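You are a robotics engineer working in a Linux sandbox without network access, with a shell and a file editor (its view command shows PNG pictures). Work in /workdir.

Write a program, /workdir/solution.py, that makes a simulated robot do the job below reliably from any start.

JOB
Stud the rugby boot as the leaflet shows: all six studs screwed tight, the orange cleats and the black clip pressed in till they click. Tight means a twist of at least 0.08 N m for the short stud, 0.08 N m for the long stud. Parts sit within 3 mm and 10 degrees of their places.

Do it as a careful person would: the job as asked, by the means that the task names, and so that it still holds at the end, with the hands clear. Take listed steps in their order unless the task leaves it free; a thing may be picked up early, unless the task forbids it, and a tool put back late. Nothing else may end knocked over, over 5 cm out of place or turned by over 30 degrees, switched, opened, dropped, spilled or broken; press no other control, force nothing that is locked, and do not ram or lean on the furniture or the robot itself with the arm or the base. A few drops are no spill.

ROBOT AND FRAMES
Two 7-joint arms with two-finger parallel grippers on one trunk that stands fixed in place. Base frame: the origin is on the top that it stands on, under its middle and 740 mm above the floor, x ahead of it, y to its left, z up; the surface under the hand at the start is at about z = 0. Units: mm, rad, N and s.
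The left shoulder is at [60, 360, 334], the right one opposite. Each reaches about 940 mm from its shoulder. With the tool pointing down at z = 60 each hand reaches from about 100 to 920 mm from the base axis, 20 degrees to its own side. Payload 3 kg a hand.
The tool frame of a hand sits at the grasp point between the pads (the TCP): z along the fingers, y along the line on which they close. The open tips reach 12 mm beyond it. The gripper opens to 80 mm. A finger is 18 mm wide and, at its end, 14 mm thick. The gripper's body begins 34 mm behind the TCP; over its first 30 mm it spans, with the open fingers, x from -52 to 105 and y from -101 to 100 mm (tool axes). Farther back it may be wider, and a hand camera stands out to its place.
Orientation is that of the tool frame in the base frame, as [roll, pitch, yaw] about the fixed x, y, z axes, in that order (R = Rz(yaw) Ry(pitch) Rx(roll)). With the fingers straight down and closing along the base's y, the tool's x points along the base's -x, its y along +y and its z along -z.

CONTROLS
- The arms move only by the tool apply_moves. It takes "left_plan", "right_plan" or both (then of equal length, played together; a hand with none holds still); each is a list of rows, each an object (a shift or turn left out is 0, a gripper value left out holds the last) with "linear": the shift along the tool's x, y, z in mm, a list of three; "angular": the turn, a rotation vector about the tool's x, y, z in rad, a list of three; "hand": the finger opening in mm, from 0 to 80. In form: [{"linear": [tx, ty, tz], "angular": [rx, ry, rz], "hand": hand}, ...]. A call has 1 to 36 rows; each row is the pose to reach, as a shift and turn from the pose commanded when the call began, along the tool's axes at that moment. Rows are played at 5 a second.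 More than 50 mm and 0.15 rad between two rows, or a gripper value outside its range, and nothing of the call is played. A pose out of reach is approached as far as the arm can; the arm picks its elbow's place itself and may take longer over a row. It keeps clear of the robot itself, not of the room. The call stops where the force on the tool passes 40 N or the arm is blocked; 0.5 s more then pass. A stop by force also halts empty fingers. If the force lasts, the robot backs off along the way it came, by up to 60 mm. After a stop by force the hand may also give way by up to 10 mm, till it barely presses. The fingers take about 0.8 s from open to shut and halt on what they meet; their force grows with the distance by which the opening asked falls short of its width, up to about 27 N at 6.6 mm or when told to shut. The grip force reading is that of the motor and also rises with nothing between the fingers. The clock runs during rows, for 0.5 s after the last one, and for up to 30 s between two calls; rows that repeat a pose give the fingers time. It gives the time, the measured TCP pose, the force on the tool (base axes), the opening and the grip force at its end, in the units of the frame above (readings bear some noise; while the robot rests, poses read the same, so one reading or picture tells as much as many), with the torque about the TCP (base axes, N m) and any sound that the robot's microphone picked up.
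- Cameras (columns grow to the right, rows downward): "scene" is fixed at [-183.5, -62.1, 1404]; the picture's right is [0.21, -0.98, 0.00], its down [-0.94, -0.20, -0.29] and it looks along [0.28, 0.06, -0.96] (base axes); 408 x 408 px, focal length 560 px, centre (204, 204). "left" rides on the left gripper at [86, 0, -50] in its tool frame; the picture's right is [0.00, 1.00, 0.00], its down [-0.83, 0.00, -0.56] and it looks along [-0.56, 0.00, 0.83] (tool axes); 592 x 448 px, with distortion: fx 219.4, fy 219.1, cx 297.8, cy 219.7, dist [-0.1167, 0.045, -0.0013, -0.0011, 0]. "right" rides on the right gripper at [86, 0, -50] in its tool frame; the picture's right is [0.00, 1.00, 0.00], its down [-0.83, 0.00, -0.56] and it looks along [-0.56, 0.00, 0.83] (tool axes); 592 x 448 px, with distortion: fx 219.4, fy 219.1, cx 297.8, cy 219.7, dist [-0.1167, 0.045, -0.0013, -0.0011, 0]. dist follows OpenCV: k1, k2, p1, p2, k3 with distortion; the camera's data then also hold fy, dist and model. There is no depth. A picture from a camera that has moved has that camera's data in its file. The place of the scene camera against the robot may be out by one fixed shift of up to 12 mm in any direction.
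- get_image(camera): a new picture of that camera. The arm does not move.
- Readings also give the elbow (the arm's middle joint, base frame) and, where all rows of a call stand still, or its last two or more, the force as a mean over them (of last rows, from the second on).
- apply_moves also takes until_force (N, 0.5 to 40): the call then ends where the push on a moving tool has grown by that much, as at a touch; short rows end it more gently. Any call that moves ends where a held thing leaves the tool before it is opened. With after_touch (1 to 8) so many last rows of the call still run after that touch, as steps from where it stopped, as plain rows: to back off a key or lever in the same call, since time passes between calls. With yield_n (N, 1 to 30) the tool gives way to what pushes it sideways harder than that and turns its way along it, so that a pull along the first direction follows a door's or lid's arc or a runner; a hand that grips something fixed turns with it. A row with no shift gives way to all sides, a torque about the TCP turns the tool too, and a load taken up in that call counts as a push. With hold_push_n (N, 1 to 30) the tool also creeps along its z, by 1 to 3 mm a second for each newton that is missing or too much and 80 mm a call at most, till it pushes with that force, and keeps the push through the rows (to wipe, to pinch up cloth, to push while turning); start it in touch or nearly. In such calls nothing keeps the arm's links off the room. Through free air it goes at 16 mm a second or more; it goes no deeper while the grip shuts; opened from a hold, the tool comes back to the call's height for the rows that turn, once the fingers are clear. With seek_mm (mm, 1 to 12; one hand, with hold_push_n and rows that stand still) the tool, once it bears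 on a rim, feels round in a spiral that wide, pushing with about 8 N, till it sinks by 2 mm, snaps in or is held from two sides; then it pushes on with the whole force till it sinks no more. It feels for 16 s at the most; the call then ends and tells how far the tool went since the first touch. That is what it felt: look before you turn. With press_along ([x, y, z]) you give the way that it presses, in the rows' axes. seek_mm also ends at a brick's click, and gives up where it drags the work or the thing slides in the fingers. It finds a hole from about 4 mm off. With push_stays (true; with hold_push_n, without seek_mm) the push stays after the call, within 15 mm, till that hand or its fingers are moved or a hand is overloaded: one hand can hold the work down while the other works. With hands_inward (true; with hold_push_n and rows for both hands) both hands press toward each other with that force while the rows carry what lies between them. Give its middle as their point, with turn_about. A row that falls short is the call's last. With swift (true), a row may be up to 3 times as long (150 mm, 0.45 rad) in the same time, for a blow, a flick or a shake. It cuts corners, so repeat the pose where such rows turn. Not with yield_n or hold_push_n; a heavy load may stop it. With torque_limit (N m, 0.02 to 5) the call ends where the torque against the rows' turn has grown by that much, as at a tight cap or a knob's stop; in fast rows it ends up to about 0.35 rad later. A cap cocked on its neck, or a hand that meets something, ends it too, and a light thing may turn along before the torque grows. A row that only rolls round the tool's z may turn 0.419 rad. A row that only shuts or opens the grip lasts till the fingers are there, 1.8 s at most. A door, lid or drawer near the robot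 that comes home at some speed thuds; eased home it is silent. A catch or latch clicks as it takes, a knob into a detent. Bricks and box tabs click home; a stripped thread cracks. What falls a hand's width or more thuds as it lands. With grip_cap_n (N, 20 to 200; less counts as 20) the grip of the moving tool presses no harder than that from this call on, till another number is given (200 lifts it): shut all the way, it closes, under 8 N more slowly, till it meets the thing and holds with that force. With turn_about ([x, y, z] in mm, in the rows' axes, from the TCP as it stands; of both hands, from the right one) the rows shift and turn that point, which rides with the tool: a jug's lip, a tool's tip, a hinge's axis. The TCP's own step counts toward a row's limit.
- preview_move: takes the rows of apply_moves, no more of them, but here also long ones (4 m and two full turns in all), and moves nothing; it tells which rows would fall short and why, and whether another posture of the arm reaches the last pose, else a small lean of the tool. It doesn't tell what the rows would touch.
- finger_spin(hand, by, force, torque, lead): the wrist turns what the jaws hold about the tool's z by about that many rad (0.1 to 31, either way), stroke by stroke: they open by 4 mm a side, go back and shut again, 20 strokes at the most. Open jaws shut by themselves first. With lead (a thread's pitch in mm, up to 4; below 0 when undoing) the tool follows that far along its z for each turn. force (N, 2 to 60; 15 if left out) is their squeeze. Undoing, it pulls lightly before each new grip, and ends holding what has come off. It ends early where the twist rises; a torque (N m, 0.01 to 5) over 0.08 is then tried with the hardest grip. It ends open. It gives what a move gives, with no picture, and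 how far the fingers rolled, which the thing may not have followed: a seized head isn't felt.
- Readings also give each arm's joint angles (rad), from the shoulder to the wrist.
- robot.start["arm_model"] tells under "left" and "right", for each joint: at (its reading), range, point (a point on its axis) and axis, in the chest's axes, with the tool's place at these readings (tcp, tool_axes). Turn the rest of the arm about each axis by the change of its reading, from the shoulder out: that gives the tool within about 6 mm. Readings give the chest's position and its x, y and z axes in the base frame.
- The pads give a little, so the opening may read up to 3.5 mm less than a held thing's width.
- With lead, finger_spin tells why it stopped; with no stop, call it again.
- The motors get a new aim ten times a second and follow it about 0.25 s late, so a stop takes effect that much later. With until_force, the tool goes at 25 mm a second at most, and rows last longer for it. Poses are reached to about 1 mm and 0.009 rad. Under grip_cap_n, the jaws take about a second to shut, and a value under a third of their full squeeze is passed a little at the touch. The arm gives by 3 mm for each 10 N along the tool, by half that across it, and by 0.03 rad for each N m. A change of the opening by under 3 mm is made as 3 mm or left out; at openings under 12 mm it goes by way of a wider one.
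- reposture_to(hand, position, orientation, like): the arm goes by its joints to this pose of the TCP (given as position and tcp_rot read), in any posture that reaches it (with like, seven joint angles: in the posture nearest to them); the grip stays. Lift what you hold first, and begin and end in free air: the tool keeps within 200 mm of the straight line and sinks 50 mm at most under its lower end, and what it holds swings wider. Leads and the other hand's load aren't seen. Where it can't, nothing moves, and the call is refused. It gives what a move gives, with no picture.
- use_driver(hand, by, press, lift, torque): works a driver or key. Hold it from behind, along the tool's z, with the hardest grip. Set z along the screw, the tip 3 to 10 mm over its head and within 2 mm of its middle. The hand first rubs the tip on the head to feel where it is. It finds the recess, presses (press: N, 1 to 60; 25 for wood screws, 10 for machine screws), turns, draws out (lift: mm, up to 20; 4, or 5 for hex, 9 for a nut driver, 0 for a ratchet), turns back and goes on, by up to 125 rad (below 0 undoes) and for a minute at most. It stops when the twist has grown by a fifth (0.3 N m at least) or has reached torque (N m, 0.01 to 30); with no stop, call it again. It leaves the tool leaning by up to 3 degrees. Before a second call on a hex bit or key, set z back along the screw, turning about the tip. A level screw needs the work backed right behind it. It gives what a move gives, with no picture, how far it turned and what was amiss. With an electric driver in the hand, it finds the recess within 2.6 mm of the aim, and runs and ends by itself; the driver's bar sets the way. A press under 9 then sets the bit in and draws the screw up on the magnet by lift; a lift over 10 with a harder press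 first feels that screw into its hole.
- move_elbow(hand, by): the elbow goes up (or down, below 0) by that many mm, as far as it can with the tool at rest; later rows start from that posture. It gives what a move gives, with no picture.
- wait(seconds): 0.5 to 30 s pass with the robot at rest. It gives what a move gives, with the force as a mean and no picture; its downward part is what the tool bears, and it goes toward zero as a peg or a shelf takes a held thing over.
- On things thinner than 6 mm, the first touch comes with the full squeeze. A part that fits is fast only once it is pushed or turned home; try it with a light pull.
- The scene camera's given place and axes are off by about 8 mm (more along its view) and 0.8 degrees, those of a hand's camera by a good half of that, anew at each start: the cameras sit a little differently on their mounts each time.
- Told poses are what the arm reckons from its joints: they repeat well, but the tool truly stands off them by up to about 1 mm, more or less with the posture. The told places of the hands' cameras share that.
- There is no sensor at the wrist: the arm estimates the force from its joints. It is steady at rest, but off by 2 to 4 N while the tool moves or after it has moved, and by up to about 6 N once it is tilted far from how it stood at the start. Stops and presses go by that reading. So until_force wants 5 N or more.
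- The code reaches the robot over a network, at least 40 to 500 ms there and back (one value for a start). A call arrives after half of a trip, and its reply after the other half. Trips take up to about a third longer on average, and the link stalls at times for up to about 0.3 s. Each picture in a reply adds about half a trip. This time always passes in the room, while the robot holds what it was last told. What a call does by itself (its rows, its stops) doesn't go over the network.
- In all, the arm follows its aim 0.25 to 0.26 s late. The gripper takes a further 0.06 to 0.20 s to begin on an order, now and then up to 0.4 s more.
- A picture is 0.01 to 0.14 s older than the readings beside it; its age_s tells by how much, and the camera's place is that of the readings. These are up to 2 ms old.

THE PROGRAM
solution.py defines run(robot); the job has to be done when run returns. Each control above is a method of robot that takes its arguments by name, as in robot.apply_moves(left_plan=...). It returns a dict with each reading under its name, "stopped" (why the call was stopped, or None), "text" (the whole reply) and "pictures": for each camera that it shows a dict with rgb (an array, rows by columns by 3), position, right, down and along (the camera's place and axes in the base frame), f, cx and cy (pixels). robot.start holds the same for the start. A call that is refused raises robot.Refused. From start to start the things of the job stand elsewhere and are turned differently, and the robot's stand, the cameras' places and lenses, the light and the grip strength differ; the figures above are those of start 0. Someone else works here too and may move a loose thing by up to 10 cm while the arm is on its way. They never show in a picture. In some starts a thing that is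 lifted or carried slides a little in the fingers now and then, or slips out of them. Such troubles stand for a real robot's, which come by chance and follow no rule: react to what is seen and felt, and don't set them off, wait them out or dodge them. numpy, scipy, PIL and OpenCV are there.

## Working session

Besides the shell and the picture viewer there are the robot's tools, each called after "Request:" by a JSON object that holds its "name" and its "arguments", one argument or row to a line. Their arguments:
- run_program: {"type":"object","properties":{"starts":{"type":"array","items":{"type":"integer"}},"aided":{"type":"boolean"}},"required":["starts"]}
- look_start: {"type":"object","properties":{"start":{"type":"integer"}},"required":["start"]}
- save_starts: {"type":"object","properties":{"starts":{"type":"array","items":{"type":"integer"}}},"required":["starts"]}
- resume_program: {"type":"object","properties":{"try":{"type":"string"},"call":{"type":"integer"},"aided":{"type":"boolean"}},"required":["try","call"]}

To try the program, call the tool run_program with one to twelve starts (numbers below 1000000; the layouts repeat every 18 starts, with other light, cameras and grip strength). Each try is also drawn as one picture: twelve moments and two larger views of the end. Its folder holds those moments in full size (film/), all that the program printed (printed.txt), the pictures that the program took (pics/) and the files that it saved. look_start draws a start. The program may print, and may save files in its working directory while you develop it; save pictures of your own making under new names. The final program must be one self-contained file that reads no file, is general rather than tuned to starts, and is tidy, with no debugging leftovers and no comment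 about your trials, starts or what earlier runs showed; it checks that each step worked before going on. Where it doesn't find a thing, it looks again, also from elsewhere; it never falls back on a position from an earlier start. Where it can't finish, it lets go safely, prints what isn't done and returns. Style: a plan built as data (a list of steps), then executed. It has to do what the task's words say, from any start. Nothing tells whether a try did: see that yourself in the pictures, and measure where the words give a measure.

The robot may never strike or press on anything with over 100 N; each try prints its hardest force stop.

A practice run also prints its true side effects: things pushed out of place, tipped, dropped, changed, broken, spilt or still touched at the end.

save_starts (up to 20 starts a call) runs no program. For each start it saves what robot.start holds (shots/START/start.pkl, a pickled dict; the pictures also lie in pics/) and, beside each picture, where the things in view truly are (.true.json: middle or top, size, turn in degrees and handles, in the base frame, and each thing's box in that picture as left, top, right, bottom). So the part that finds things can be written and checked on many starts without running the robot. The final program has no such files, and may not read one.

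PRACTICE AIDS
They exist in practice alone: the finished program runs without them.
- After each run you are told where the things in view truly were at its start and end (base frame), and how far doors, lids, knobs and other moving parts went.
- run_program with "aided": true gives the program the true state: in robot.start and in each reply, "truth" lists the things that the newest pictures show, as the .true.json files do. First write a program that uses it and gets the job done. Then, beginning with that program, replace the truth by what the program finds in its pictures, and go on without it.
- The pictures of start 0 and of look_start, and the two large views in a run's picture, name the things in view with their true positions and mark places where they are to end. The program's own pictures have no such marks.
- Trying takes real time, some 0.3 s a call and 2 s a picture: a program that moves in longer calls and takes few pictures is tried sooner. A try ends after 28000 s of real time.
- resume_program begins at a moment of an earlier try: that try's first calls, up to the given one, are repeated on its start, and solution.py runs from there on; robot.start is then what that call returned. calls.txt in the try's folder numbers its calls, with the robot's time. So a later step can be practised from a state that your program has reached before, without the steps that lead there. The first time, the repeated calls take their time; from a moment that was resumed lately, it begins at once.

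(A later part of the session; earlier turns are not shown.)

```bash
cd /workdir/dev; cat src/00_head.py src/10_geom.py src/20_kin.py src/30_motion.py
```

```text
"""Stud the rugby boot: two long studs, four short studs, four cleats, then the clip.

Studs and cleats lie on their sides. One hand pinches a part at its foot, the other takes it over
along its axis and fits it from above. Units are mm, rad and N, in the robot's base frame.
"""
from dataclasses import dataclass, field, replace
from functools import cache, partial
from itertools import islice, product

import cv2
import numpy as np
from scipy import ndimage
from scipy.optimize import least_squares, minimize
from scipy.spatial import ConvexHull
from scipy.spatial.transform import Rotation

SIDES = ("left", "right")
UP = np.array([0.0, 0.0, 1.0])


class Trouble(Exception):
    """A step did not work; the message says what was seen or felt."""


# ---------------------------------------------------------------- geometry

def vec(*values):
    return np.array(values, float)


def norm(v):
    return np.linalg.norm(v, axis=-1)


def unit(v):
    return v / norm(v)[..., None]


def combinations(*values):
    return [v.ravel() for v in np.meshgrid(*values)]


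def wrap(angle, middle=0.0):
    return (angle - middle + np.pi) % (2 * np.pi) - np.pi + middle


def turn(axis, angle):
    """Rotation matrices about the x (0), y (1) or z (2) axis."""
    angle = np.asarray(angle, float)
    i, j = (axis + 1) % 3, (axis + 2) % 3
    R = np.zeros(angle.shape + (3, 3))
    R[..., axis, axis] = 1
    R[..., i, i] = R[..., j, j] = np.cos(angle)
    R[..., j, i] = np.sin(angle)
    R[..., i, j] = -R[..., j, i]
    return R


def exp_rot(w):
    w = np.asarray(w, float)
    return Rotation.from_rotvec(w.reshape(-1, 3)).as_matrix().reshape(w.shape + (3,))


def log_rot(R):
    return Rotation.from_matrix(R.reshape(-1, 3, 3)).as_rotvec().reshape(R.shape[:-1])


def inv(R):
    return np.swapaxes(R, -1, -2)


def apply(R, v):
    return (R @ np.asarray(v, float)[..., None])[..., 0]


def frame(z, x):
    """The axes whose z is given and whose x lies nearest to the given one."""
    z = unit(np.asarray(z, float))
    x = unit(x - z * np.dot(x, z))
    return np.stack([x, np.cross(z, x), z], 1)


def tool(yaw, pitch=0.0, roll=0.0):
    """Fingers down; at yaw 0 they close along y and the camera is on the robot's side."""
    return turn(2, yaw) @ turn(1, np.pi) @ turn(1, pitch) @ turn(0, roll)


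def heading(v):
    return np.arctan2(v[..., 1], v[..., 0])


def box(centre, half, R=np.eye(3)):
    """A box as five rows: its three axes (as columns), its centre and its half sizes."""
    centre = np.asarray(centre, float)
    out = np.empty(np.broadcast_shapes(centre.shape[:-1], R.shape[:-2]) + (5, 3))
    out[..., :3, :], out[..., 3, :], out[..., 4, :] = R, centre, half
    return out


def span(x, y, z, R=np.eye(3)):
    """A box from its ranges along three axes."""
    lo, hi = np.transpose([x, y, z]).astype(float)
    return box((lo + hi) / 2, (hi - lo) / 2, R)


def top(b):
    return b[3, 2] + np.abs(b[2]) @ b[4]


def placed(boxes, p, R):
    """Boxes (..., k, 5, 3) of a body, put at the poses p (..., 3), R (..., 3, 3)."""
    R = R[..., None, :, :]
    return box(p[..., None, :] + apply(R, boxes[..., 3, :]), boxes[..., 4, :], R @ boxes[..., :3, :])


def box_gaps(a, b, reach=40.0):
    """Least gap, up to reach, from each box of a (..., 5, 3) to the boxes b (k, 5, 3)."""
    shape, a = a.shape[:-2], a.reshape(-1, 5, 3)
    gaps = np.full(len(a), float(reach))
    local = np.einsum("kji,nkj->nki", b[:, :3], a[:, None, 3] - b[:, 3])
    i, k = np.nonzero(norm(np.maximum(np.abs(local) - b[:, 4], 0)) < norm(a[:, 4])[:, None] + reach)
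    C, t, ha, hb = inv(b[k, :3]) @ a[i, :3], local[i, k], a[i, 4], b[k, 4]
    best = np.maximum((np.abs(t) - hb - apply(np.abs(C), ha)).max(1, initial=-np.inf),
                      (np.abs(apply(inv(C), t)) - ha - apply(np.abs(inv(C)), hb)).max(1, initial=-np.inf))
    near = best < reach
    i, C, t, ha, hb, best = (v[near] for v in (i, C, t, ha, hb, best))
    axes = np.cross(np.eye(3)[None, :, None], inv(C)[:, None]).reshape(-1, 9, 3)
    apart = np.abs(apply(axes, t)) - apply(np.abs(axes), hb) - apply(np.abs(axes @ C), ha)
    apart = np.where(norm(axes) > 0.05, apart / np.maximum(norm(axes), 0.05), -np.inf)
    np.minimum.at(gaps, i, np.maximum(best, apart.max(1)))
    return gaps.reshape(shape)


# ---------------------------------------------------------------- the robot's body

SHOULDER = {"left": vec(60, 360, 334), "right": vec(60, -360, 334)}
MIRROR = {"left": -1.0, "right": 1.0}
JOINT_LOW = vec(-2.862, -1.728, -2.862, 0.105, -2.862, -0.576, -3.648)
JOINT_HIGH = vec(2.862, 1.728, 2.862, 3.037, 2.862, 3.124, 2.077)
REST_JOINTS = vec(-0.3, -0.5, 0.0, 2.55, 0.0, 1.092, -0.75)
JOINT_ROOM = 0.06
EASY_ELBOW, CRAMPED_ELBOW = 2.72, 2.88
TIP = 12.0
HAND_BODY = np.array([
    span((-24, 24), (-101, 101), (-60, -34)), span((-32, 32), (-103, 103), (-100, -52)),
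    span((-52, -25), (-19, 19), (-78, -39)), box((93, 0, -60), (12, 14, 13), turn(1, -0.6)),
    box((58, 0, -76), (36, 5, 5), turn(1, -0.5)), span((-45, 45), (-45, 45), (-160, -100)),
    span((-45, 22), (-95, 95), (-138, -100))])
TRUNK = np.array([
    *(box((0, 0, 35), (51, 22, 35), turn(2, k * np.pi / 4)) for k in range(4)), span((-100, 66), (-25, 25), (70, 108)),
    box((-50, 0, 400), (20, 20, 310), turn(1, -0.22)),
    span((-95, 135), (262, 458), (0, 140)), span((-95, 135), (-458, -262), (0, 140)),
    span((-2, 122), (298, 422), (140, 400)), span((-2, 122), (-422, -298), (140, 400))])


def finger_boxes(opening):
    """The two finger ends, then the two finger roots, in the tool frame."""
    return np.stack([box(np.multiply.outer(opening / 2 + y, vec(0, s, 0)) + vec(0, 0, z), half) for y, z, half in
                     ((7.2, 2.5, (8.8, 7.2, 9.5)), (15, -21, (10.5, 11.5, 14))) for s in (1, -1)], -3)


def chain(side, q):
    """Origin and axes of each link, and the TCP, for joint angles q (..., 7)."""
    s = MIRROR[side]
    R = [turn(2, s * q[..., 0])]
    for i in range(1, 7):
        R.append(R[-1] @ (turn(1, q[..., i]) if i % 2 else turn(2, s * q[..., i])))
    shoulder = np.broadcast_to(SHOULDER[side], q.shape[:-1] + (3,))
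    elbow = shoulder + R[2] @ vec(82.5, 0, 316)
    wrist = elbow + R[3] @ vec(-82.5, 0, 384)
    tcp = wrist + R[5] @ vec(-88, 0, 207)
    return [shoulder] * 3 + [elbow, wrist, wrist, tcp], R


def rest_pose(side):
    at, R = chain(side, REST_JOINTS)
    return at[6], R[6]


def foreign(side, things):
    """The things other than the arm's own base."""
    return things[norm(things[:, 3, :2] - SHOULDER[side][:2]) > 60]


def link_boxes(side, q):
    """Boxes round the upper arm, the elbow, the forearm and the wrist."""
    at, R = chain(side, q)
    parts = ((2, (0, 0, 200), (58, 58, 120)), (3, (0, 0, 0), (60, 112, 60)),
             (3, (-82.5, 0, 140), (58, 58, 110)), (4, (0, 0, -70), (56, 56, 120)),
             (4, (0, 85 * MIRROR[side], -70), (48, 45, 120)), (5, (-42, 0, -5), (92, 52, 56)))
    return np.stack([box(at[i] + R[i] @ vec(*c), half, R[i]) for i, c, half in parts], -3)


def track(side, q, p, R):
    """Follow tool paths p (n, m, 3), R (n, m, 3, 3) from joints q with least joint motion.

    Gives the joints along each path and the room left to the joint limits (below 0 if it fails).
    """
    q = np.array(np.broadcast_to(q, (len(p), 7)))
    joints, room = [], np.full(len(p), np.inf)
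    for k in range(p.shape[1]):
        for _ in range(4):
            at, axes = chain(side, q)
            spin = np.stack([A[..., 1] if i % 2 else MIRROR[side] * A[..., 2] for i, A in enumerate(axes)], 1)
            J = np.concatenate([np.cross(spin, at[6][:, None] - np.stack(at, 1)) / 300, spin], 2)
            skew = R[:, k] @ inv(axes[6])
            twist = (skew - inv(skew))[:, (2, 0, 1), (1, 2, 0)] / 2
            error = np.concatenate([(p[:, k] - at[6]) / 300, twist], 1)
            free = np.ones(q.shape)
            for _ in range(2):
                moving = J * free[..., None]
                step = (moving @ np.linalg.solve(inv(moving) @ moving + 1e-4 * np.eye(6), error[..., None]))[..., 0]
                free = np.where(step > 0, q < JOINT_HIGH - JOINT_ROOM, q > JOINT_LOW + JOINT_ROOM) * free
            q = np.clip(q + np.clip(step, -0.6, 0.6), JOINT_LOW + JOINT_ROOM, JOINT_HIGH - JOINT_ROOM)
        joints.append(q)
        limits = np.minimum(q - JOINT_LOW, JOINT_HIGH - q).min(1)
        room = np.minimum(room, np.where((norm(error) < 0.02) & (q[:, 3] > 0.75), limits, -1.0))
    return np.stack(joints, 1), room


def straight(p0, R0, p1, R1, u):
    """Poses at the fractions u of a straight move."""
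    p = p0[..., None, :] + u[:, None] * (p1 - p0)[..., None, :]
    return p, R0[..., None, :, :] @ exp_rot(u[:, None] * log_rot(inv(R0) @ R1)[..., None, :])


def swing(side, wrist, p0, R0, p1, R1, u, bulge=1.0):
    """Poses at the fractions u of a move round the arm's base that stays in the range of the last joint.

    With a bulge under 1 the tool keeps nearer to the straight line.
    """
    def polar(p, R, roll):
        d = p - SHOULDER[side]
        local = turn(2, -heading(d)) @ R
        lean = np.cross(-UP, local[..., 2])
        lean = lean / np.sinc(np.arccos(np.clip(-local[..., 2, 2], -1, 1)) / np.pi)[..., None]
        yaw = wrap(heading(-(exp_rot(-lean) @ local)[..., 0]), -MIRROR[side] * roll)
        return np.stack([norm(d[..., :2]), heading(d), d[..., 2], yaw, lean[..., 0], lean[..., 1]], -1)

    a, b = polar(p0, R0, wrist)[..., None, :], polar(p1, R1, REST_JOINTS[6])[..., None, :]
    r, bearing, z, yaw, lx, ly = np.moveaxis(a + u[:, None] * (b - a), -1, 0)
    arc = SHOULDER[side] + np.stack([r * np.cos(bearing), r * np.sin(bearing), z], -1)
    chord = p0[..., None, :] + u[:, None] * (p1 - p0)[..., None, :]
    return chord + bulge * (arc - chord), turn(2, bearing) @ exp_rot(np.stack([lx, ly, 0 * lx], -1)) @ tool(yaw)


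# ---------------------------------------------------------------- moving the arms

ROW_MM, ROW_RAD, ROW_ROLL, ROWS_PER_CALL = 45.0, 0.14, 0.3, 20
TRAVEL_Z = 200.0
JOINT_STEP = 0.8
HELD_PART = span((-30, 30), (-30, 30), (4, 26))


def fractions(n):
    return np.arange(1, n + 1) / n


class Arm:
    """One arm: keeps the pose last commanded, and turns poses into rows."""

    def __init__(self, rig, side):
        self.rig, self.side = rig, side
        self.opening, self.laden = 80.0, False
        self.camera_fix = np.zeros(6)
        self.p, self.R = self.measured()

    def reading(self, name):
        return np.array(self.rig.last[f"{self.side}_{name}"], float)

    def measured(self):
        return self.reading("position"), Rotation.from_euler("xyz", self.reading("tcp_rot")).as_matrix()

    def joints(self):
        return self.reading("joint angles")

    def gap(self):
        return float(self.reading("finger_gap"))

    def push(self):
        """How hard the tool bears downward."""
        return self.reading("contact_force")[2]

    def resting(self):
        return norm(self.p - rest_pose(self.side)[0]) < 10 and np.abs(self.joints() - REST_JOINTS).max() < 0.3

    def hand_boxes(self):
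        return np.vstack([finger_boxes(max(self.opening, self.gap())), HAND_BODY] + [[HELD_PART]] * self.laden)

    def boxes(self):
        return np.vstack([placed(self.hand_boxes(), *self.measured()), link_boxes(self.side, self.joints())])

    def rows(self, p, R):
        """Poses as shifts and turns from the commanded one; a turn past half a circle goes on growing."""
        turns = log_rot(self.R.T @ R)
        for before, w in zip(turns, turns[1:]):
            if norm(w - before) > np.pi:
                w *= 1 - 2 * np.pi / norm(w)
        return [{"linear": (self.R.T @ (a - self.p)).tolist(), "angular": w.tolist()} for a, w in zip(p, turns)]

    def call(self, name, **arguments):
        """A control that leaves the tool at a place of its own choosing."""
        reply = self.rig.call(name, **arguments)
        self.p, self.R = self.measured()
        return reply

    def play(self, p, R, opening=None, **options):
        """Pass through the poses, one row each; gives the last reply."""
        for k in range(0, len(p), ROWS_PER_CALL):
            rows = self.rows(p[k:k + ROWS_PER_CALL], R[k:k + ROWS_PER_CALL])
            if opening is not None:
                rows[0]["hand"] = self.opening = float(opening)
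            reply = self.rig.call("apply_moves", **{f"{self.side}_plan": rows}, **options)
            self.p, self.R = p[k + len(rows) - 1], R[k + len(rows) - 1]
            if reply["stopped"] or "hold_push_n" in options or norm(self.measured()[0] - self.p) > 12:
                self.p, self.R = self.measured()
                break
        return reply

    def line(self, p, R=None, step=ROW_MM, rest=0, **options):
        """A straight move with at most step mm to the row, and rest rows of standing still."""
        R = self.R if R is None else R
        n = int(np.ceil(max(norm(p - self.p) / step, norm(log_rot(self.R.T @ R)) / ROW_RAD, 1)))
        return self.play(*straight(self.p, self.R, p, R, np.r_[fractions(n), np.ones(rest)]), **options)

    def roll(self, angle, **options):
        """A turn about the tool's own z."""
        n = int(abs(angle) / ROW_ROLL) + 1
        return self.play(np.tile(self.p, (n, 1)), self.R @ turn(2, angle * fractions(n)), **options)

    def settle(self, p, R=None, step=ROW_MM, within=0.45, **options):
        """A straight move through free air, corrected by the readings till it is close."""
        R = self.R if R is None else R
        reply = self.line(p, R, step, **options)
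        for _ in range(3):
            at, axes = self.measured()
            if reply["stopped"] or norm(at - p) > 6:
                raise Trouble(f"the {self.side} hand stopped {norm(at - p):.0f} mm short ({reply['stopped']})")
            if norm(at - p) < within and norm(log_rot(axes.T @ R)) < 0.012:
                break
            self.p, self.R = (self.p + at) / 2 if norm(self.p - at) < 0.8 else at, axes
            reply = self.line(p, R)

    def grip(self, opening):
        if abs(opening - self.opening) >= 3:
            self.line(self.p, opening=opening)

    def routes(self, p, R, obstacles):
        """Clear routes to a pose, shortest first."""
        p0, R0, q0 = self.p, self.R, self.joints()
        hand = self.hand_boxes()
        margin = min(8.0, box_gaps(placed(hand, np.array([p0, p]), np.array([R0, R])), obstacles).min() - 0.5)
        outs, ins = (self.ways_up(a, A, hand, obstacles, margin) for a, A in ((p0, R0), (p, R)))
        corners = np.array([[p0, *a, *b[::-1], p] for a in outs for b in ins])
        corners = corners[np.argsort(norm(np.diff(corners, axis=1)).sum(1))]
        for batch, bulge in product(np.array_split(corners, np.arange(6, len(corners), 12)), (1.0, 0.2)):
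            ps, Rs = self.through(batch, bulge, R0, R, (3, 4, 16, 4, 3))
            q, room = track(self.side, q0, ps, Rs)
            easy = q[..., 3].max(1) < np.maximum(q[:, -1, 3], max(q0[3], CRAMPED_ELBOW)) + 0.04
            for k in np.flatnonzero((room > 0) & easy):
                if (box_gaps(placed(hand, ps[k], Rs[k]), obstacles).min() >= margin
                        and box_gaps(link_boxes(self.side, q[k]), foreign(self.side, obstacles)).min() > 0):
                    yield self.paced(batch[k], bulge, R0, R)

    def ways_up(self, p, R, hand, obstacles, margin):
        """Pairs of corners that lead clear from a pose up to the height for travel."""
        outward = unit((p - SHOULDER[self.side]) * vec(1, 1, 0))
        ways = [(p, p)]
        for first in (p - R[:, 2] * 50, p - R[:, 2] * 110, p + UP * 50, p + UP * 110):
            for aside in (0 * UP, outward * 70, outward * 140, vec(-70, 0, 0)):
                for z in (TRAVEL_Z, TRAVEL_Z + 110):
                    if p[2] < z - 10:
                        low = p + (first - p) * min(1, (z - p[2]) / max(first[2] - p[2], 1))
                        ways.append((low, low + aside + UP * (z - low[2])))
        ways = np.unique(np.round(ways, 6), axis=0)
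        u = fractions(8)[:, None, None]
        along = np.concatenate([p + u * (ways[:, 0] - p), ways[:, 0] + u * (ways[:, 1] - ways[:, 0])])
        ways = ways[box_gaps(placed(hand, along, R), obstacles).min((0, 2)) >= margin]
        return ways[np.argsort(norm(ways[:, 0] - p) + norm(ways[:, 1] - ways[:, 0]))]

    def through(self, corners, bulge, R0, R1, counts):
        """Poses along routes (n, 6, 3): two straight legs, a swing and two straight legs."""
        A, B = (np.broadcast_to(R, (len(corners), 3, 3)) for R in (R0, R1))
        legs = straight, straight, partial(swing, self.side, self.joints()[6], bulge=bulge), straight, straight
        poses = [leg(corners[:, k], A if k < 3 else B, corners[:, k + 1], A if k < 2 else B, fractions(n))
                 for k, (leg, n) in enumerate(zip(legs, counts)) if n]
        return [np.concatenate(part, 1) for part in zip(*poses)]

    def paced(self, corners, bulge, R0, R1):
        """One route as rows within the robot's limits."""
        p, R = swing(self.side, self.joints()[6], corners[2], R0, corners[3], R1, np.linspace(0, 1, 41), bulge)
        counts = np.ceil(norm(np.diff(corners, axis=0)) / ROW_MM - 1e-3).astype(int)
        counts[2] = np.ceil(40 * max(norm(np.diff(p, axis=0)).max() / ROW_MM,
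                                     norm(log_rot(inv(R[:-1]) @ R[1:])).max() / ROW_RAD, 1e-3))
        return [part[0] for part in self.through(corners[None], bulge, R0, R1, counts)]

    def in_reach(self, p, R):
        keep = np.unique(np.linspace(0, len(p) - 1, 36).round().astype(int))
        reply = self.rig.robot.preview_move(**{f"{self.side}_plan": self.rows(p[keep], R[keep])})
        return "fall short" not in reply["text"]

    def reach(self, p, R, onward=None, ignore=None):
        """Go to a pose by a clear route, if there is one and a further point can be reached from there."""
        for ps, Rs in islice(self.routes(p, R, self.rig.obstacles(self, ignore)), 3):
            further = [] if onward is None else [(p + onward) / 2, onward]
            if self.in_reach(np.array([*ps, *further]), np.array([*Rs, *[R] * len(further)])):
                reply = self.play(ps, Rs)
                if not reply["stopped"] and 3 < norm(self.measured()[0] - p) < 25:
                    reply = self.line(p, R, rest=2)
                short = norm(self.measured()[0] - p)
                if reply["stopped"] or short > 6:
                    self.p, self.R = self.measured()
                    raise Trouble(f"the {self.side} hand stopped {short:.0f} mm short on its way ({reply['stopped']})")
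                return True
        return False

    def travel(self, p, R, onward=None):
        """Go to a pose, if need be by way of the rest pose."""
        if not (self.reach(p, R, onward) or self.retire() and self.reach(p, R, onward)):
            raise Trouble(f"no clear route for the {self.side} hand to {np.round(p)}")

    def retire(self):
        """Go out of the other arm's way and into the usual posture; tells whether that took a move."""
        if self.resting():
            return False
        if not self.reach(*rest_pose(self.side)):
            any(self.reach(self.p + way * length, self.R) for length in (160, 60) for way in (UP, -self.R[:, 2]))
        if not self.resting():
            for q in self.joint_route(REST_JOINTS):
                at, axes = chain(self.side, q)
                self.call("reposture_to", hand=self.side, position=at[6].tolist(), like=q.tolist(),
                          orientation=Rotation.from_matrix(axes[6]).as_euler("xyz").tolist())
        return True

    def joint_route(self, goal):
        """Postures, close to one another, that lead clear to a goal; if need be by way of a random one."""
        start, obstacles = self.joints(), self.rig.obstacles(self)
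        spread = np.random.default_rng().normal(size=(150, 7)) * fractions(150)[:, None] * 0.8
        vias = np.clip([goal, *((start + goal) / 2 + spread)], JOINT_LOW + 0.15, JOINT_HIGH - 0.15)
        u = fractions(10)[:, None, None]
        paths = np.concatenate([start + u * (vias - start), vias + u * (goal - vias)])
        at, axes = chain(self.side, paths)
        gaps = np.minimum(box_gaps(placed(self.hand_boxes(), at[6], axes[6]), obstacles).min((0, 2)),
                          box_gaps(link_boxes(self.side, paths), foreign(self.side, obstacles)).min((0, 2)))
        best = np.argmax(gaps - 4 * (norm(vias - start) + norm(goal - vias)) + 5 * (np.arange(len(vias)) == 0))
        if gaps[best] < 5:
            raise Trouble(f"the {self.side} arm has no clear way back")
        legs = (start, vias[best]), (vias[best], goal)
        return [a + u * (b - a) for a, b in legs for u in fractions(int(np.ceil(np.abs(b - a).max() / JOINT_STEP)))]
```

```bash
cd /workdir/dev; cat src/40_view.py src/50_parts.py src/60_scene.py src/65_plan.py
```

```text
# ---------------------------------------------------------------- pictures

CAMERA_AT = vec(86, 0, -50)
CAMERA_AXES = frame(vec(-0.56, 0, 0.83), vec(0, 1, 0))


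class View:
    """A hand camera's picture, with the pose of the hand that took it."""

    def __init__(self, picture, arm):
        p, R = arm.measured()
        self.side, self.rgb = arm.side, picture["rgb"].astype(np.float32)
        self.fingers = placed(arm.hand_boxes()[:4], p, R)
        self.focal, self.centre = vec(picture["f"], picture["fy"]), vec(picture["cx"], picture["cy"])
        self.dist = vec(*picture["dist"])
        self.told = p + R @ CAMERA_AT, R @ CAMERA_AXES
        self.correct(arm.camera_fix)

    def correct(self, fix):
        """Allow for the camera's shift (mm) and turn (0.01 rad) on its mount."""
        self.p, self.R = self.told[0] + self.told[1] @ fix[:3], self.told[1] @ exp_rot(fix[3:] / 100)

    def project(self, points):
        X = (points - self.p) @ self.R
        xy = np.clip(X[..., :2] / np.maximum(X[..., 2:], 1e-3), -4, 4)
        k1, k2, p1, p2, k3 = self.dist
        r2, cross = (xy * xy).sum(-1, keepdims=True), 2 * xy.prod(-1, keepdims=True)
        bent = xy * (1 + r2 * (k1 + r2 * (k2 + r2 * k3))) + cross * vec(p1, p2) + (r2 + 2 * xy * xy) * vec(p2, p1)
        return bent * self.focal + self.centre

    def shows(self, points):
        """Whether points lie in the picture, clear of the hand itself."""
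        u, v = np.moveaxis(self.project(points), -1, 0)
        inside = (u > 3) & (u < self.rgb.shape[1] - 4) & (v > 3) & (v < 0.87 * self.rgb.shape[0])
        return inside & ~hidden(self.p, points, self.fingers, 3.0)

    def sample(self, points):
        """Colours at a grid of points (rows, columns, 3)."""
        uv = self.project(points).astype(np.float32)
        return np.maximum(cv2.remap(self.rgb, uv, None, cv2.INTER_CUBIC, borderMode=cv2.BORDER_REPLICATE), 0)


def hidden(eye, points, boxes, grow=0.0):
    """Whether one of the boxes lies between the eye and each point."""
    blocked = np.zeros(points.shape[:-1], bool)
    for b in boxes:
        start, way = (eye - b[3]) @ b[:3], (points - eye) @ b[:3] + 1e-9
        middle, half = -start / way, (b[4] + grow) / np.abs(way)
        blocked |= np.maximum((middle - half).max(-1), 0) < np.minimum((middle + half).min(-1), 1)
    return blocked


def grid(origin, R, half_x, half_y, pitch):
    """Points of the plane through origin along the x (rows) and y (columns) of R."""
    x, y = (np.arange(-round(h / pitch), round(h / pitch) + 1) * pitch for h in (half_x, half_y))
    return origin + x[:, None, None] * R[:, 0] + y[None, :, None] * R[:, 1]


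def tones(rgb):
    """Brightness, redness and yellowness, all as logarithms, so that shade alters only the first."""
    r, g, b = np.moveaxis(np.log(rgb + 8), -1, 0)
    return np.stack([(r + g + b) / 3, r - g, g - b], -1)


def stadium(half_length, radius, n=32):
    """Points and outward normals of a slot's outline along y (a circle if half_length is 0)."""
    angle = (np.arange(n) + 0.5) * 2 * np.pi / n
    normals = np.stack([np.cos(angle), np.sin(angle), 0 * angle], 1)
    points = normals * radius + np.sign(normals) * vec(0, half_length, 0)
    sides = [(vec(s * radius, y, 0), vec(s, 0, 0)) for s in (1, -1)
             for y in np.linspace(-half_length, half_length, int(half_length * 1.5))]
    return np.array([*points, *(s[0] for s in sides)]), np.array([*normals, *(s[1] for s in sides)])


# ---------------------------------------------------------------- the parts

def rings(*levels, n=16):
    """Corners of a convex piece from (z, half length along x, radius) levels."""
    angle = (np.arange(n) + 0.5) * 2 * np.pi / n
    x, y = np.cos(angle) / np.cos(np.pi / n), np.sin(angle) / np.cos(np.pi / n)
    ends = [np.stack([r * x + h * np.sign(x), r * y, z + 0 * x], 1) for z, h, r in levels]
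    sides = [(u * h, s * r, z) for z, h, r in levels if h for s in (1, -1) for u in np.linspace(-0.75, 0.75, 7)]
    return np.vstack([*ends, np.reshape(sides, (-1, 3))])


@dataclass(frozen=True)
class Shape:
    """A kind of part. Its origin is the middle of its seat; z runs from its foot to its head.

    rests gives the ways in which it can lie, each as its tilt (degrees) and the height of its origin.
    """
    foot: np.ndarray
    body: tuple
    rests: dict
    foot_width: float
    grip_width: float

    @property
    def corners(self):
        return np.vstack([self.foot, *self.body])

    @property
    def ready(self):
        """The rest from which the part can be taken for fitting."""
        return next(iter(self.rests))


def stud_shape(*head):
    body = rings((0, 0, 8.7), (1.5, 0, 8.7)), rings((1.5, 0, 8), (6, 0, 8), (10, 0, 8), n=6), rings((10, 0, 6.8), *head)
    rests = {"lying": (90, 8.0), "leaning": (41, 5.6), "upright": (0, 5.0)}
    return Shape(rings((-5, 0, 2.5), (0, 0, 2.5)), body, rests, 5, 16)


SHAPES = {
    "long stud": stud_shape((20, 0, 4.9), (21.7, 0, 3)),
    "short stud": stud_shape((15, 0, 5.2), (17, 0, 3)),
    "cleat": Shape(rings((-5, 4.5, 2.4), (0, 4.5, 2.4)), (rings((0, 6, 6), (8, 6, 5.5), (15, 4.5, 4.5)),),
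                   {"lying": (95, 6.1), "upright": (0, 5.0), "inverted": (180, 15.0)}, 14, 13),
    "clip": Shape(rings((-5, 13.3, 2.4), (0, 13.3, 2.4)), (rings((0, 16.5, 10.5), (8, 16.5, 10.5), (10, 16.5, 9)),),
                  {"upright": (0, 5.0), "leaning": (31, 5.5), "lying": (90, 10.5), "inverted": (180, 10.0)}, 5, 21)}


@dataclass(eq=False)
class Part:
    """A loose part: how it rests, where its middle is, and the way that its foot points (rad)."""
    kind: str
    rest: str
    xy: np.ndarray
    yaw: float
    floor: float = 0.0
    seen_by: str = None
    moves: int = 0
    failures: int = 0

    def pose(self):
        return resting_pose(self.kind, self.rest, self.xy, self.yaw, self.floor)

    def corners(self):
        p, R = self.pose()
        return p + SHAPES[self.kind].corners @ R.T

    def middle(self):
        return np.r_[self.xy, self.floor + 7]

    def box(self):
        R = turn(2, self.yaw)
        local = self.corners() @ R
        return box(R @ (local.max(0) + local.min(0)) / 2, np.ptp(local, axis=0) / 2, R)


def resting_pose(kind, rest, xy, yaw, floor=0.0):
    """Poses of a part at rest with its middle over xy (..., 2)."""
    tilt, height = SHAPES[kind].rests[rest]
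    tilted = turn(2, -np.pi / 2) @ turn(0, np.radians(tilt))
    corners = SHAPES[kind].corners @ tilted.T
    offset = np.r_[-(corners.max(0) + corners.min(0))[:2] / 2, floor + height]
    return np.asarray(xy) @ np.eye(2, 3) + apply(turn(2, yaw), offset), turn(2, yaw) @ tilted


# ---------------------------------------------------------------- what is known of the table

TABLE = span((-200, 1000), (-1000, 1000), (-50, 0))
JIG = np.array([span((-47, 44), (-128, 128), (0, 12)), span((-28, 28), (14, 114), (12, 36)),
                span((-40, 40), (-100, -72), (12, 86))])
BOOT = np.array([span((-43, 45), (-100, 0), (-43, 4)), span((-32, 30), (-124, -100), (-40, 3)),
                 span((-34, 34), (0, 110), (-28, 2)), span((-25, 25), (110, 123), (-60, -3)),
                 span((-31, 31), (-50, 110), (-43, -28)), span((-27, 27), (-40, 110), (-62, -43)),
                 span((-23, 23), (-10, 112), (-92, -62))])
WALL = span((365, 500), (-1000, 1000), (0, 1000))
LEAFLET_LEAN = np.radians(29)
LEAFLET = box(turn(1, LEAFLET_LEAN) @ vec(40, 0, 149), (40, 290, 150), turn(1, LEAFLET_LEAN))


@dataclass
class Scene:
    boot: np.ndarray = None
    jig: np.ndarray = None
    leaflet: tuple = None
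    leaflet_slid: bool = False
    bins: list = field(default_factory=list)
    parts: list = field(default_factory=list)
    fitted: list = field(default_factory=list)
    flats: list = field(default_factory=list)

    def on_boot(self, at):
        origin, R = boot_axes(self.boot)
        return origin + R @ at

    def on_jig(self, at):
        """Where a point of the boot lies when the boot sits on its jig as it was found."""
        origin, R = boot_axes(self.jig)
        return origin + R @ at

    def mouth(self, place):
        return self.on_boot(place.at)

    def jig_boxes(self):
        return placed(JIG, self.jig[:3] * vec(1, 1, 0), turn(2, self.jig[5] / 100))

    def floor(self, xy):
        """The height of what a part lies on at this point."""
        under = [b for b in (self.jig_boxes()[0], *self.flats) if (np.abs((xy - b[3, :2]) @ b[:2, :2]) < b[4, :2] - 1).all()]
        return max(map(top, under), default=0.0)

    def tall_things(self):
        """Boxes round all that a hand's body could meet, but for the table."""
        things = [TRUNK, np.reshape(self.bins, (-1, 5, 3))]
        if self.leaflet is not None:
            things.append(placed(LEAFLET[None], *self.leaflet))
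        if self.boot is not None:
            heads = [box(place.at + UP * 11, (10, 13, 11)) for place in self.fitted]
            things.append(placed(np.array([*BOOT, *heads]), *boot_axes(self.boot)))
            things += [self.jig_boxes(), placed(WALL[None], self.jig[:3] * vec(1, 1, 0), np.eye(3))]
        return np.vstack(things)

    def solids(self):
        return np.array([*self.tall_things(), *self.flats])

    def things(self, but=None):
        return np.array([*self.solids(), *(part.box() for part in self.parts if part is not but)])

    def open_spots(self, but):
        """Points of the bare table round the boot."""
        x, y = combinations(np.arange(150, self.jig[0] + 120, 25), self.jig[1] + np.arange(-350, 351, 25))
        gaps = box_gaps(box(np.c_[x, y, 0 * x + 10], (20, 20, 10)), self.things(but))
        return np.c_[x, y][gaps > 12]


# ---------------------------------------------------------------- choosing grips, spots and views

HOVER = 40.0
TIP_CLEARANCE = 2.8
SEAT_TO_TCP = 13.5
SEAT_TO_PINCH, PINCH_STANDOFF = 9.0, 3.3
VIEW_DISTANCES = (130, 155, 190, 235)
FAR = 650.0
AWKWARD, NO_HOLD_COST = 8.0, 16.0
DIAGONAL_COST = {"cleat": 0.7, "clip": 2.0}
PITCHES = np.r_[-0.66:-0.3:0.04, -0.28:0.85:0.07, 0.92:1.1:0.05]


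@dataclass
class Poses:
    """Tool poses, each with its opening, its cost and the way by which the hand comes and leaves."""
    p: np.ndarray
    R: np.ndarray
    opening: np.ndarray
    cost: np.ndarray
    back: np.ndarray
    width: np.ndarray

    @classmethod
    def of(cls, p, R, opening, cost=0.0, width=0.0):
        n = np.zeros(len(p))
        return cls(p, R, opening + n, cost + n, np.zeros_like(p), width + n)

    def __getitem__(self, index):
        return Poses(*(v[index] for v in vars(self).values()))

    def __len__(self):
        return len(self.cost)

    def hover(self):
        return self.p + self.back * HOVER


def tip_depth(R):
    """How far the lowest corner of the fingers lies under the TCP."""
    return -TIP * R[..., 2, 2] + 9 * np.abs(R[..., 2, 0])


def righting(part, closing, pitch):
    """For grips with these closing axes: the pitch to add so that the part comes nearest to its
    ready rest, and the angle that is then left."""
    shape = SHAPES[part.kind]
    tilt = np.radians(shape.rests[shape.ready][0])
    ups = np.array([[0, s * np.sin(tilt), np.cos(tilt)] for s in (1, -1)]) @ part.pose()[1].T
    added = np.clip(pitch + np.arctan2(np.cross(ups, UP) @ closing.T, ups[:, 2:]), -0.43, 0.75) - pitch
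    left = np.arccos(np.clip(apply(exp_rot(added[..., None] * closing), ups[:, None])[..., 2], -1, 1))
    return np.take_along_axis(added, left.argmin(0)[None], 0)[0], left.min(0)


def loose_grips(part):
    """Grips from all sides that are good enough to carry a part to an open spot."""
    askew, pitch, shift, style = combinations(np.radians(np.arange(0, 360, 7.5)), PITCHES, (0, -4, 4), range(4))
    spare, aside, awkward = vec((13, 0, 0), (7, 0, 1), (44, 18, 3), (44, -18, 3))[style].T
    R = tool(part.yaw + askew, pitch)
    corners = part.corners()
    level = unit(R[:, :, 0] * vec(1, 1, 0))
    across = R[:, :, 1] @ (corners - part.middle()).T * (np.abs(level @ (corners - part.middle()).T) < 11)
    weights = [np.exp(2 * (side - side.max(1, keepdims=True))) for side in (across, -across)]
    near, far = (weight @ corners / weight.sum(1, keepdims=True) for weight in weights)
    p = (near + far) / 2 - 6 * R[:, :, 2] + shift[:, None] * level
    p += aside[:, None] * R[:, :, 1]
    p[:, 2] = np.maximum(p[:, 2], part.floor + TIP_CLEARANCE + tip_depth(R))
    local = (corners - p[:, None]) @ R
    inside = np.minimum(TIP - local[..., 2], 9 - np.abs(local[..., 0]))
    cover = np.min([np.where(weight > 0.2, inside, -9).max(1) for weight in weights], 0)
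    width = np.ptp(across, axis=1)
    slant = norm(np.cross(unit(near - far), R[:, :, 1])) + np.abs(np.sin(2 * askew)) ** 3 * DIAGONAL_COST.get(part.kind, 0)
    cost = (4 * slant + 2 * np.abs(pitch) + 0.2 * np.abs(shift) + awkward + 0.3 * np.maximum(4 - cover, 0) ** 2
            + np.abs(np.cos(askew) if part.kind == "clip" else np.sin(askew)) + 15 * righting(part, R[:, :, 1], pitch)[1])
    return Poses.of(p, R, width + spare, cost, width)[(cover > -1) & (width + spare <= 80)]


def pinch(kind):
    """The tool's pose, in the frame of a lying part, when it pinches the foot with the fingers against the seat."""
    return vec(0, TIP + TIP_CLEARANCE - SHAPES[kind].rests["lying"][1], -SEAT_TO_PINCH), frame(vec(0, -1, 0), -UP)


def final_grips(kind, p, R):
    """The grips from which a part gets fitted or handed over, at its ready poses p (n, 3), R (n, 3, 3)."""
    shape = SHAPES[kind]
    if shape.ready == "upright":
        return Poses.of(np.vstack([p + R[..., 2] * SEAT_TO_TCP] * 2), np.vstack([R @ tool(0), R @ tool(np.pi)]),
                        shape.grip_width + 10, width=shape.grip_width)
    at, axes = pinch(kind)
    return Poses.of(p + R @ (at - PINCH_STANDOFF * UP), R @ axes, max(shape.foot_width + 5, 13), width=shape.foot_width)


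def room_for(p, R, opening, things):
    """The room round the hand at each pose; room beside the fingers counts double."""
    if not len(p):
        return np.zeros(0)
    body = box_gaps(placed(HAND_BODY, p, R), np.array([*things, TABLE]), 25).min(-1)
    return np.minimum(body, 2 * box_gaps(placed(finger_boxes(opening), p, R), things, 13).min(-1))


def with_room(poses, things, least):
    """The poses that have room, also on a short way out, with the cost of a tight fit added."""
    room = room_for(poses.p, poses.R, poses.opening, things)
    poses, room = poses[room > least], room[room > least]
    best = np.zeros(len(poses))
    for slope in (0.0, -0.35, 0.35, -0.7, 0.7, -1.1, 1.1):
        k = np.flatnonzero(best < 0.9 * room)
        p, R, opening = poses.p[k], poses.R[k], poses.opening[k]
        back = UP * np.cos(slope) + unit(R[:, :, 0] * vec(1, 1, 0)) * np.sin(slope)
        way = np.min([room[k], *(room_for(p + back * d, R, opening, things) for d in (8, 20, HOVER))], 0)
        poses.back[k[way > best[k]]] = back[way > best[k]]
        best[k] = np.maximum(best[k], way)
    poses.cost = poses.cost + 40 / (best + 1)
    return poses[best > least]


def reach_cost(side, p, R, things):
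    """How awkward each tool pose is for an arm; infinite where it can't take the pose."""
    if not len(p):
        return np.zeros(0)
    q, _ = track(side, REST_JOINTS, *swing(side, REST_JOINTS[6], *rest_pose(side), p, R, fractions(6)))
    q, room = track(side, q[:, -1], p[:, None], R[:, None])
    links = link_boxes(side, q[:, 0])
    cost = (10 * np.maximum(0.3 - room, 0) + 30 * np.maximum(q[:, 0, 3] - EASY_ELBOW, 0) + 0.5 * np.abs(q[:, 0, 2])
            + np.maximum(norm((p - SHOULDER[side])[:, :2]) - FAR, 0) / 35
            + (50 - box_gaps(links, foreign(side, TRUNK), 50).min(-1)) / 8)
    return np.where((room > 0) & (box_gaps(links, foreign(side, things), 1).min(-1) > 0), cost, np.inf)


def ranked(poses, things, handicaps, least, most_awkward=np.inf):
    """(side, pose) pairs with room and in reach, best first; handicaps gives a cost for each usable arm."""
    poses, pool = poses[np.argsort(poses.cost)], []
    for k in range(0, len(poses), 400):
        batch = with_room(poses[k:k + 400], things, least)
        for side, handicap in handicaps.items():
            awkward = np.maximum(*(reach_cost(side, p, batch.R, things) for p in (batch.p, batch.hover())))
            pool += [(handicap + batch.cost[i] + awkward[i], side, batch[i]) for i in np.flatnonzero(awkward < most_awkward)]
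        pool.sort(key=lambda option: option[0])
        while pool and (k + 400 >= len(poses) or pool[0][0] < poses.cost[k + 400] + 4):
            yield pool.pop(0)[1:]


def stages(scene, part, takers):
    """Open spots and yaws for a part, with costs: low where one of the takers can get its final hold,
    and elsewhere lower the nearer the yaw is to that of such a hold."""
    things, spots = scene.things(part), scene.open_spots(part)
    k, yaw = combinations(np.arange(len(spots)), np.radians(np.arange(0, 360, 20)))
    holds = final_grips(part.kind, *resting_pose(part.kind, SHAPES[part.kind].ready, spots[k], yaw))[:len(k)]
    room = room_for(holds.p, holds.R, holds.opening, things)
    holds, cost = holds[room > 14], np.full(len(k), np.inf)
    for side, handicap in takers.items():
        awkward = np.max([reach_cost(side, holds.p + lift * UP, turn(2, askew) @ holds.R, things)
                          for lift, askew in ((0, 0.2), (HOVER, -0.2))], 0)
        cost[room > 14] = np.minimum(cost[room > 14], np.where(awkward < AWKWARD, handicap + awkward, np.inf))
    off_a_hold = np.abs(wrap(yaw[:, None] - np.unique(yaw[cost < np.inf]))).min(1, initial=np.pi)
    carried = norm(spots[k] - part.xy)
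    return spots[k], yaw, (np.minimum(cost, NO_HOLD_COST + 3 * off_a_hold) + (25 - np.maximum(room, 0)) / 4
                           + carried / 150 + 3 * part.moves * (carried < 60))


def set_downs(part, grip, spots, yaw, cost):
    """Tool poses that put a gripped part on these spots at these yaws, as near to its ready rest as may be."""
    added = righting(part, grip.R[None, :, 1], np.arcsin(grip.R[2:, 0]))[0][0]
    tip = exp_rot(added * grip.R[:, 1])
    corners, axes = (part.corners() - grip.p) @ tip.T, tip @ part.pose()[1]
    facing = heading(-axes[:, 2]) if SHAPES[part.kind].ready == "lying" else heading(axes[:, 0]) + np.pi / 2
    spin = turn(2, yaw - facing)
    p = np.c_[spots, 0 * yaw] - spin @ ((corners.max(0) + corners.min(0)) / 2)
    p[:, 2] = max(0.6 - corners[:, 2].min(), TIP_CLEARANCE + tip_depth(tip @ grip.R))
    return Poses.of(p, spin @ tip @ grip.R, grip.width + 12, cost + 0.3 * np.abs(wrap(yaw - facing)))


def promising_first(grips, downs):
    """The grips again; but of the first few kinds, those lead after which the part can be laid for a final hold."""
    judged, later = [], []
    for side, grip in islice(grips, 400):
        if len(judged) < 6 and not any(side == s and norm(log_rot(R.T @ grip.R)) < 0.5 for s, R in judged):
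            judged.append((side, grip.R))
            if any(down.cost < NO_HOLD_COST + 2 for _, down in islice(downs(side, grip), 1)):
                yield side, grip
                continue
        later.append((side, grip))
    yield from later


def view_poses(target, things, near, earlier):
    """Tool poses from which the hand's camera sees a point: from above, or from another side than earlier views."""
    slants = [0 * UP, *(slant * way for slant in ((0.4, 0.8) if earlier else (0.3, 0.6)) for way in stadium(0, 1, 8)[0])]
    yaw, pitch, reach, k = combinations(np.radians(np.arange(0, 360, 22.5)), (0.0, 0.25), VIEW_DISTANCES, range(len(slants)))
    way, R = unit(UP + np.array(slants)[k]), tool(yaw, pitch)
    eye = target + reach[:, None] * way
    sight = apply(inv(R @ CAMERA_AXES), -way)
    framed = (np.abs(sight[:, 0]) < 0.7 * sight[:, 2]) & (np.abs(sight[:, 1] / sight[:, 2] + 0.35) < 0.43)
    rim = target + 16 * stadium(0, 1, 6)[0]
    blocked = hidden(eye[:, None], rim + 0 * eye[:, None], things).mean(1)
    cost = reach / 70 + 12 * blocked + 0.25 * norm(log_rot(near.T @ R))
    if earlier:
        cost += 8 * (1.3 - np.min([norm(way - unit(view.p - target)) for view in earlier], 0))
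    else:
        cost += 3.5 * norm(way - UP)
    return Poses.of(eye - R @ CAMERA_AT, R, 80, cost)[framed & (blocked < 0.7)]
```

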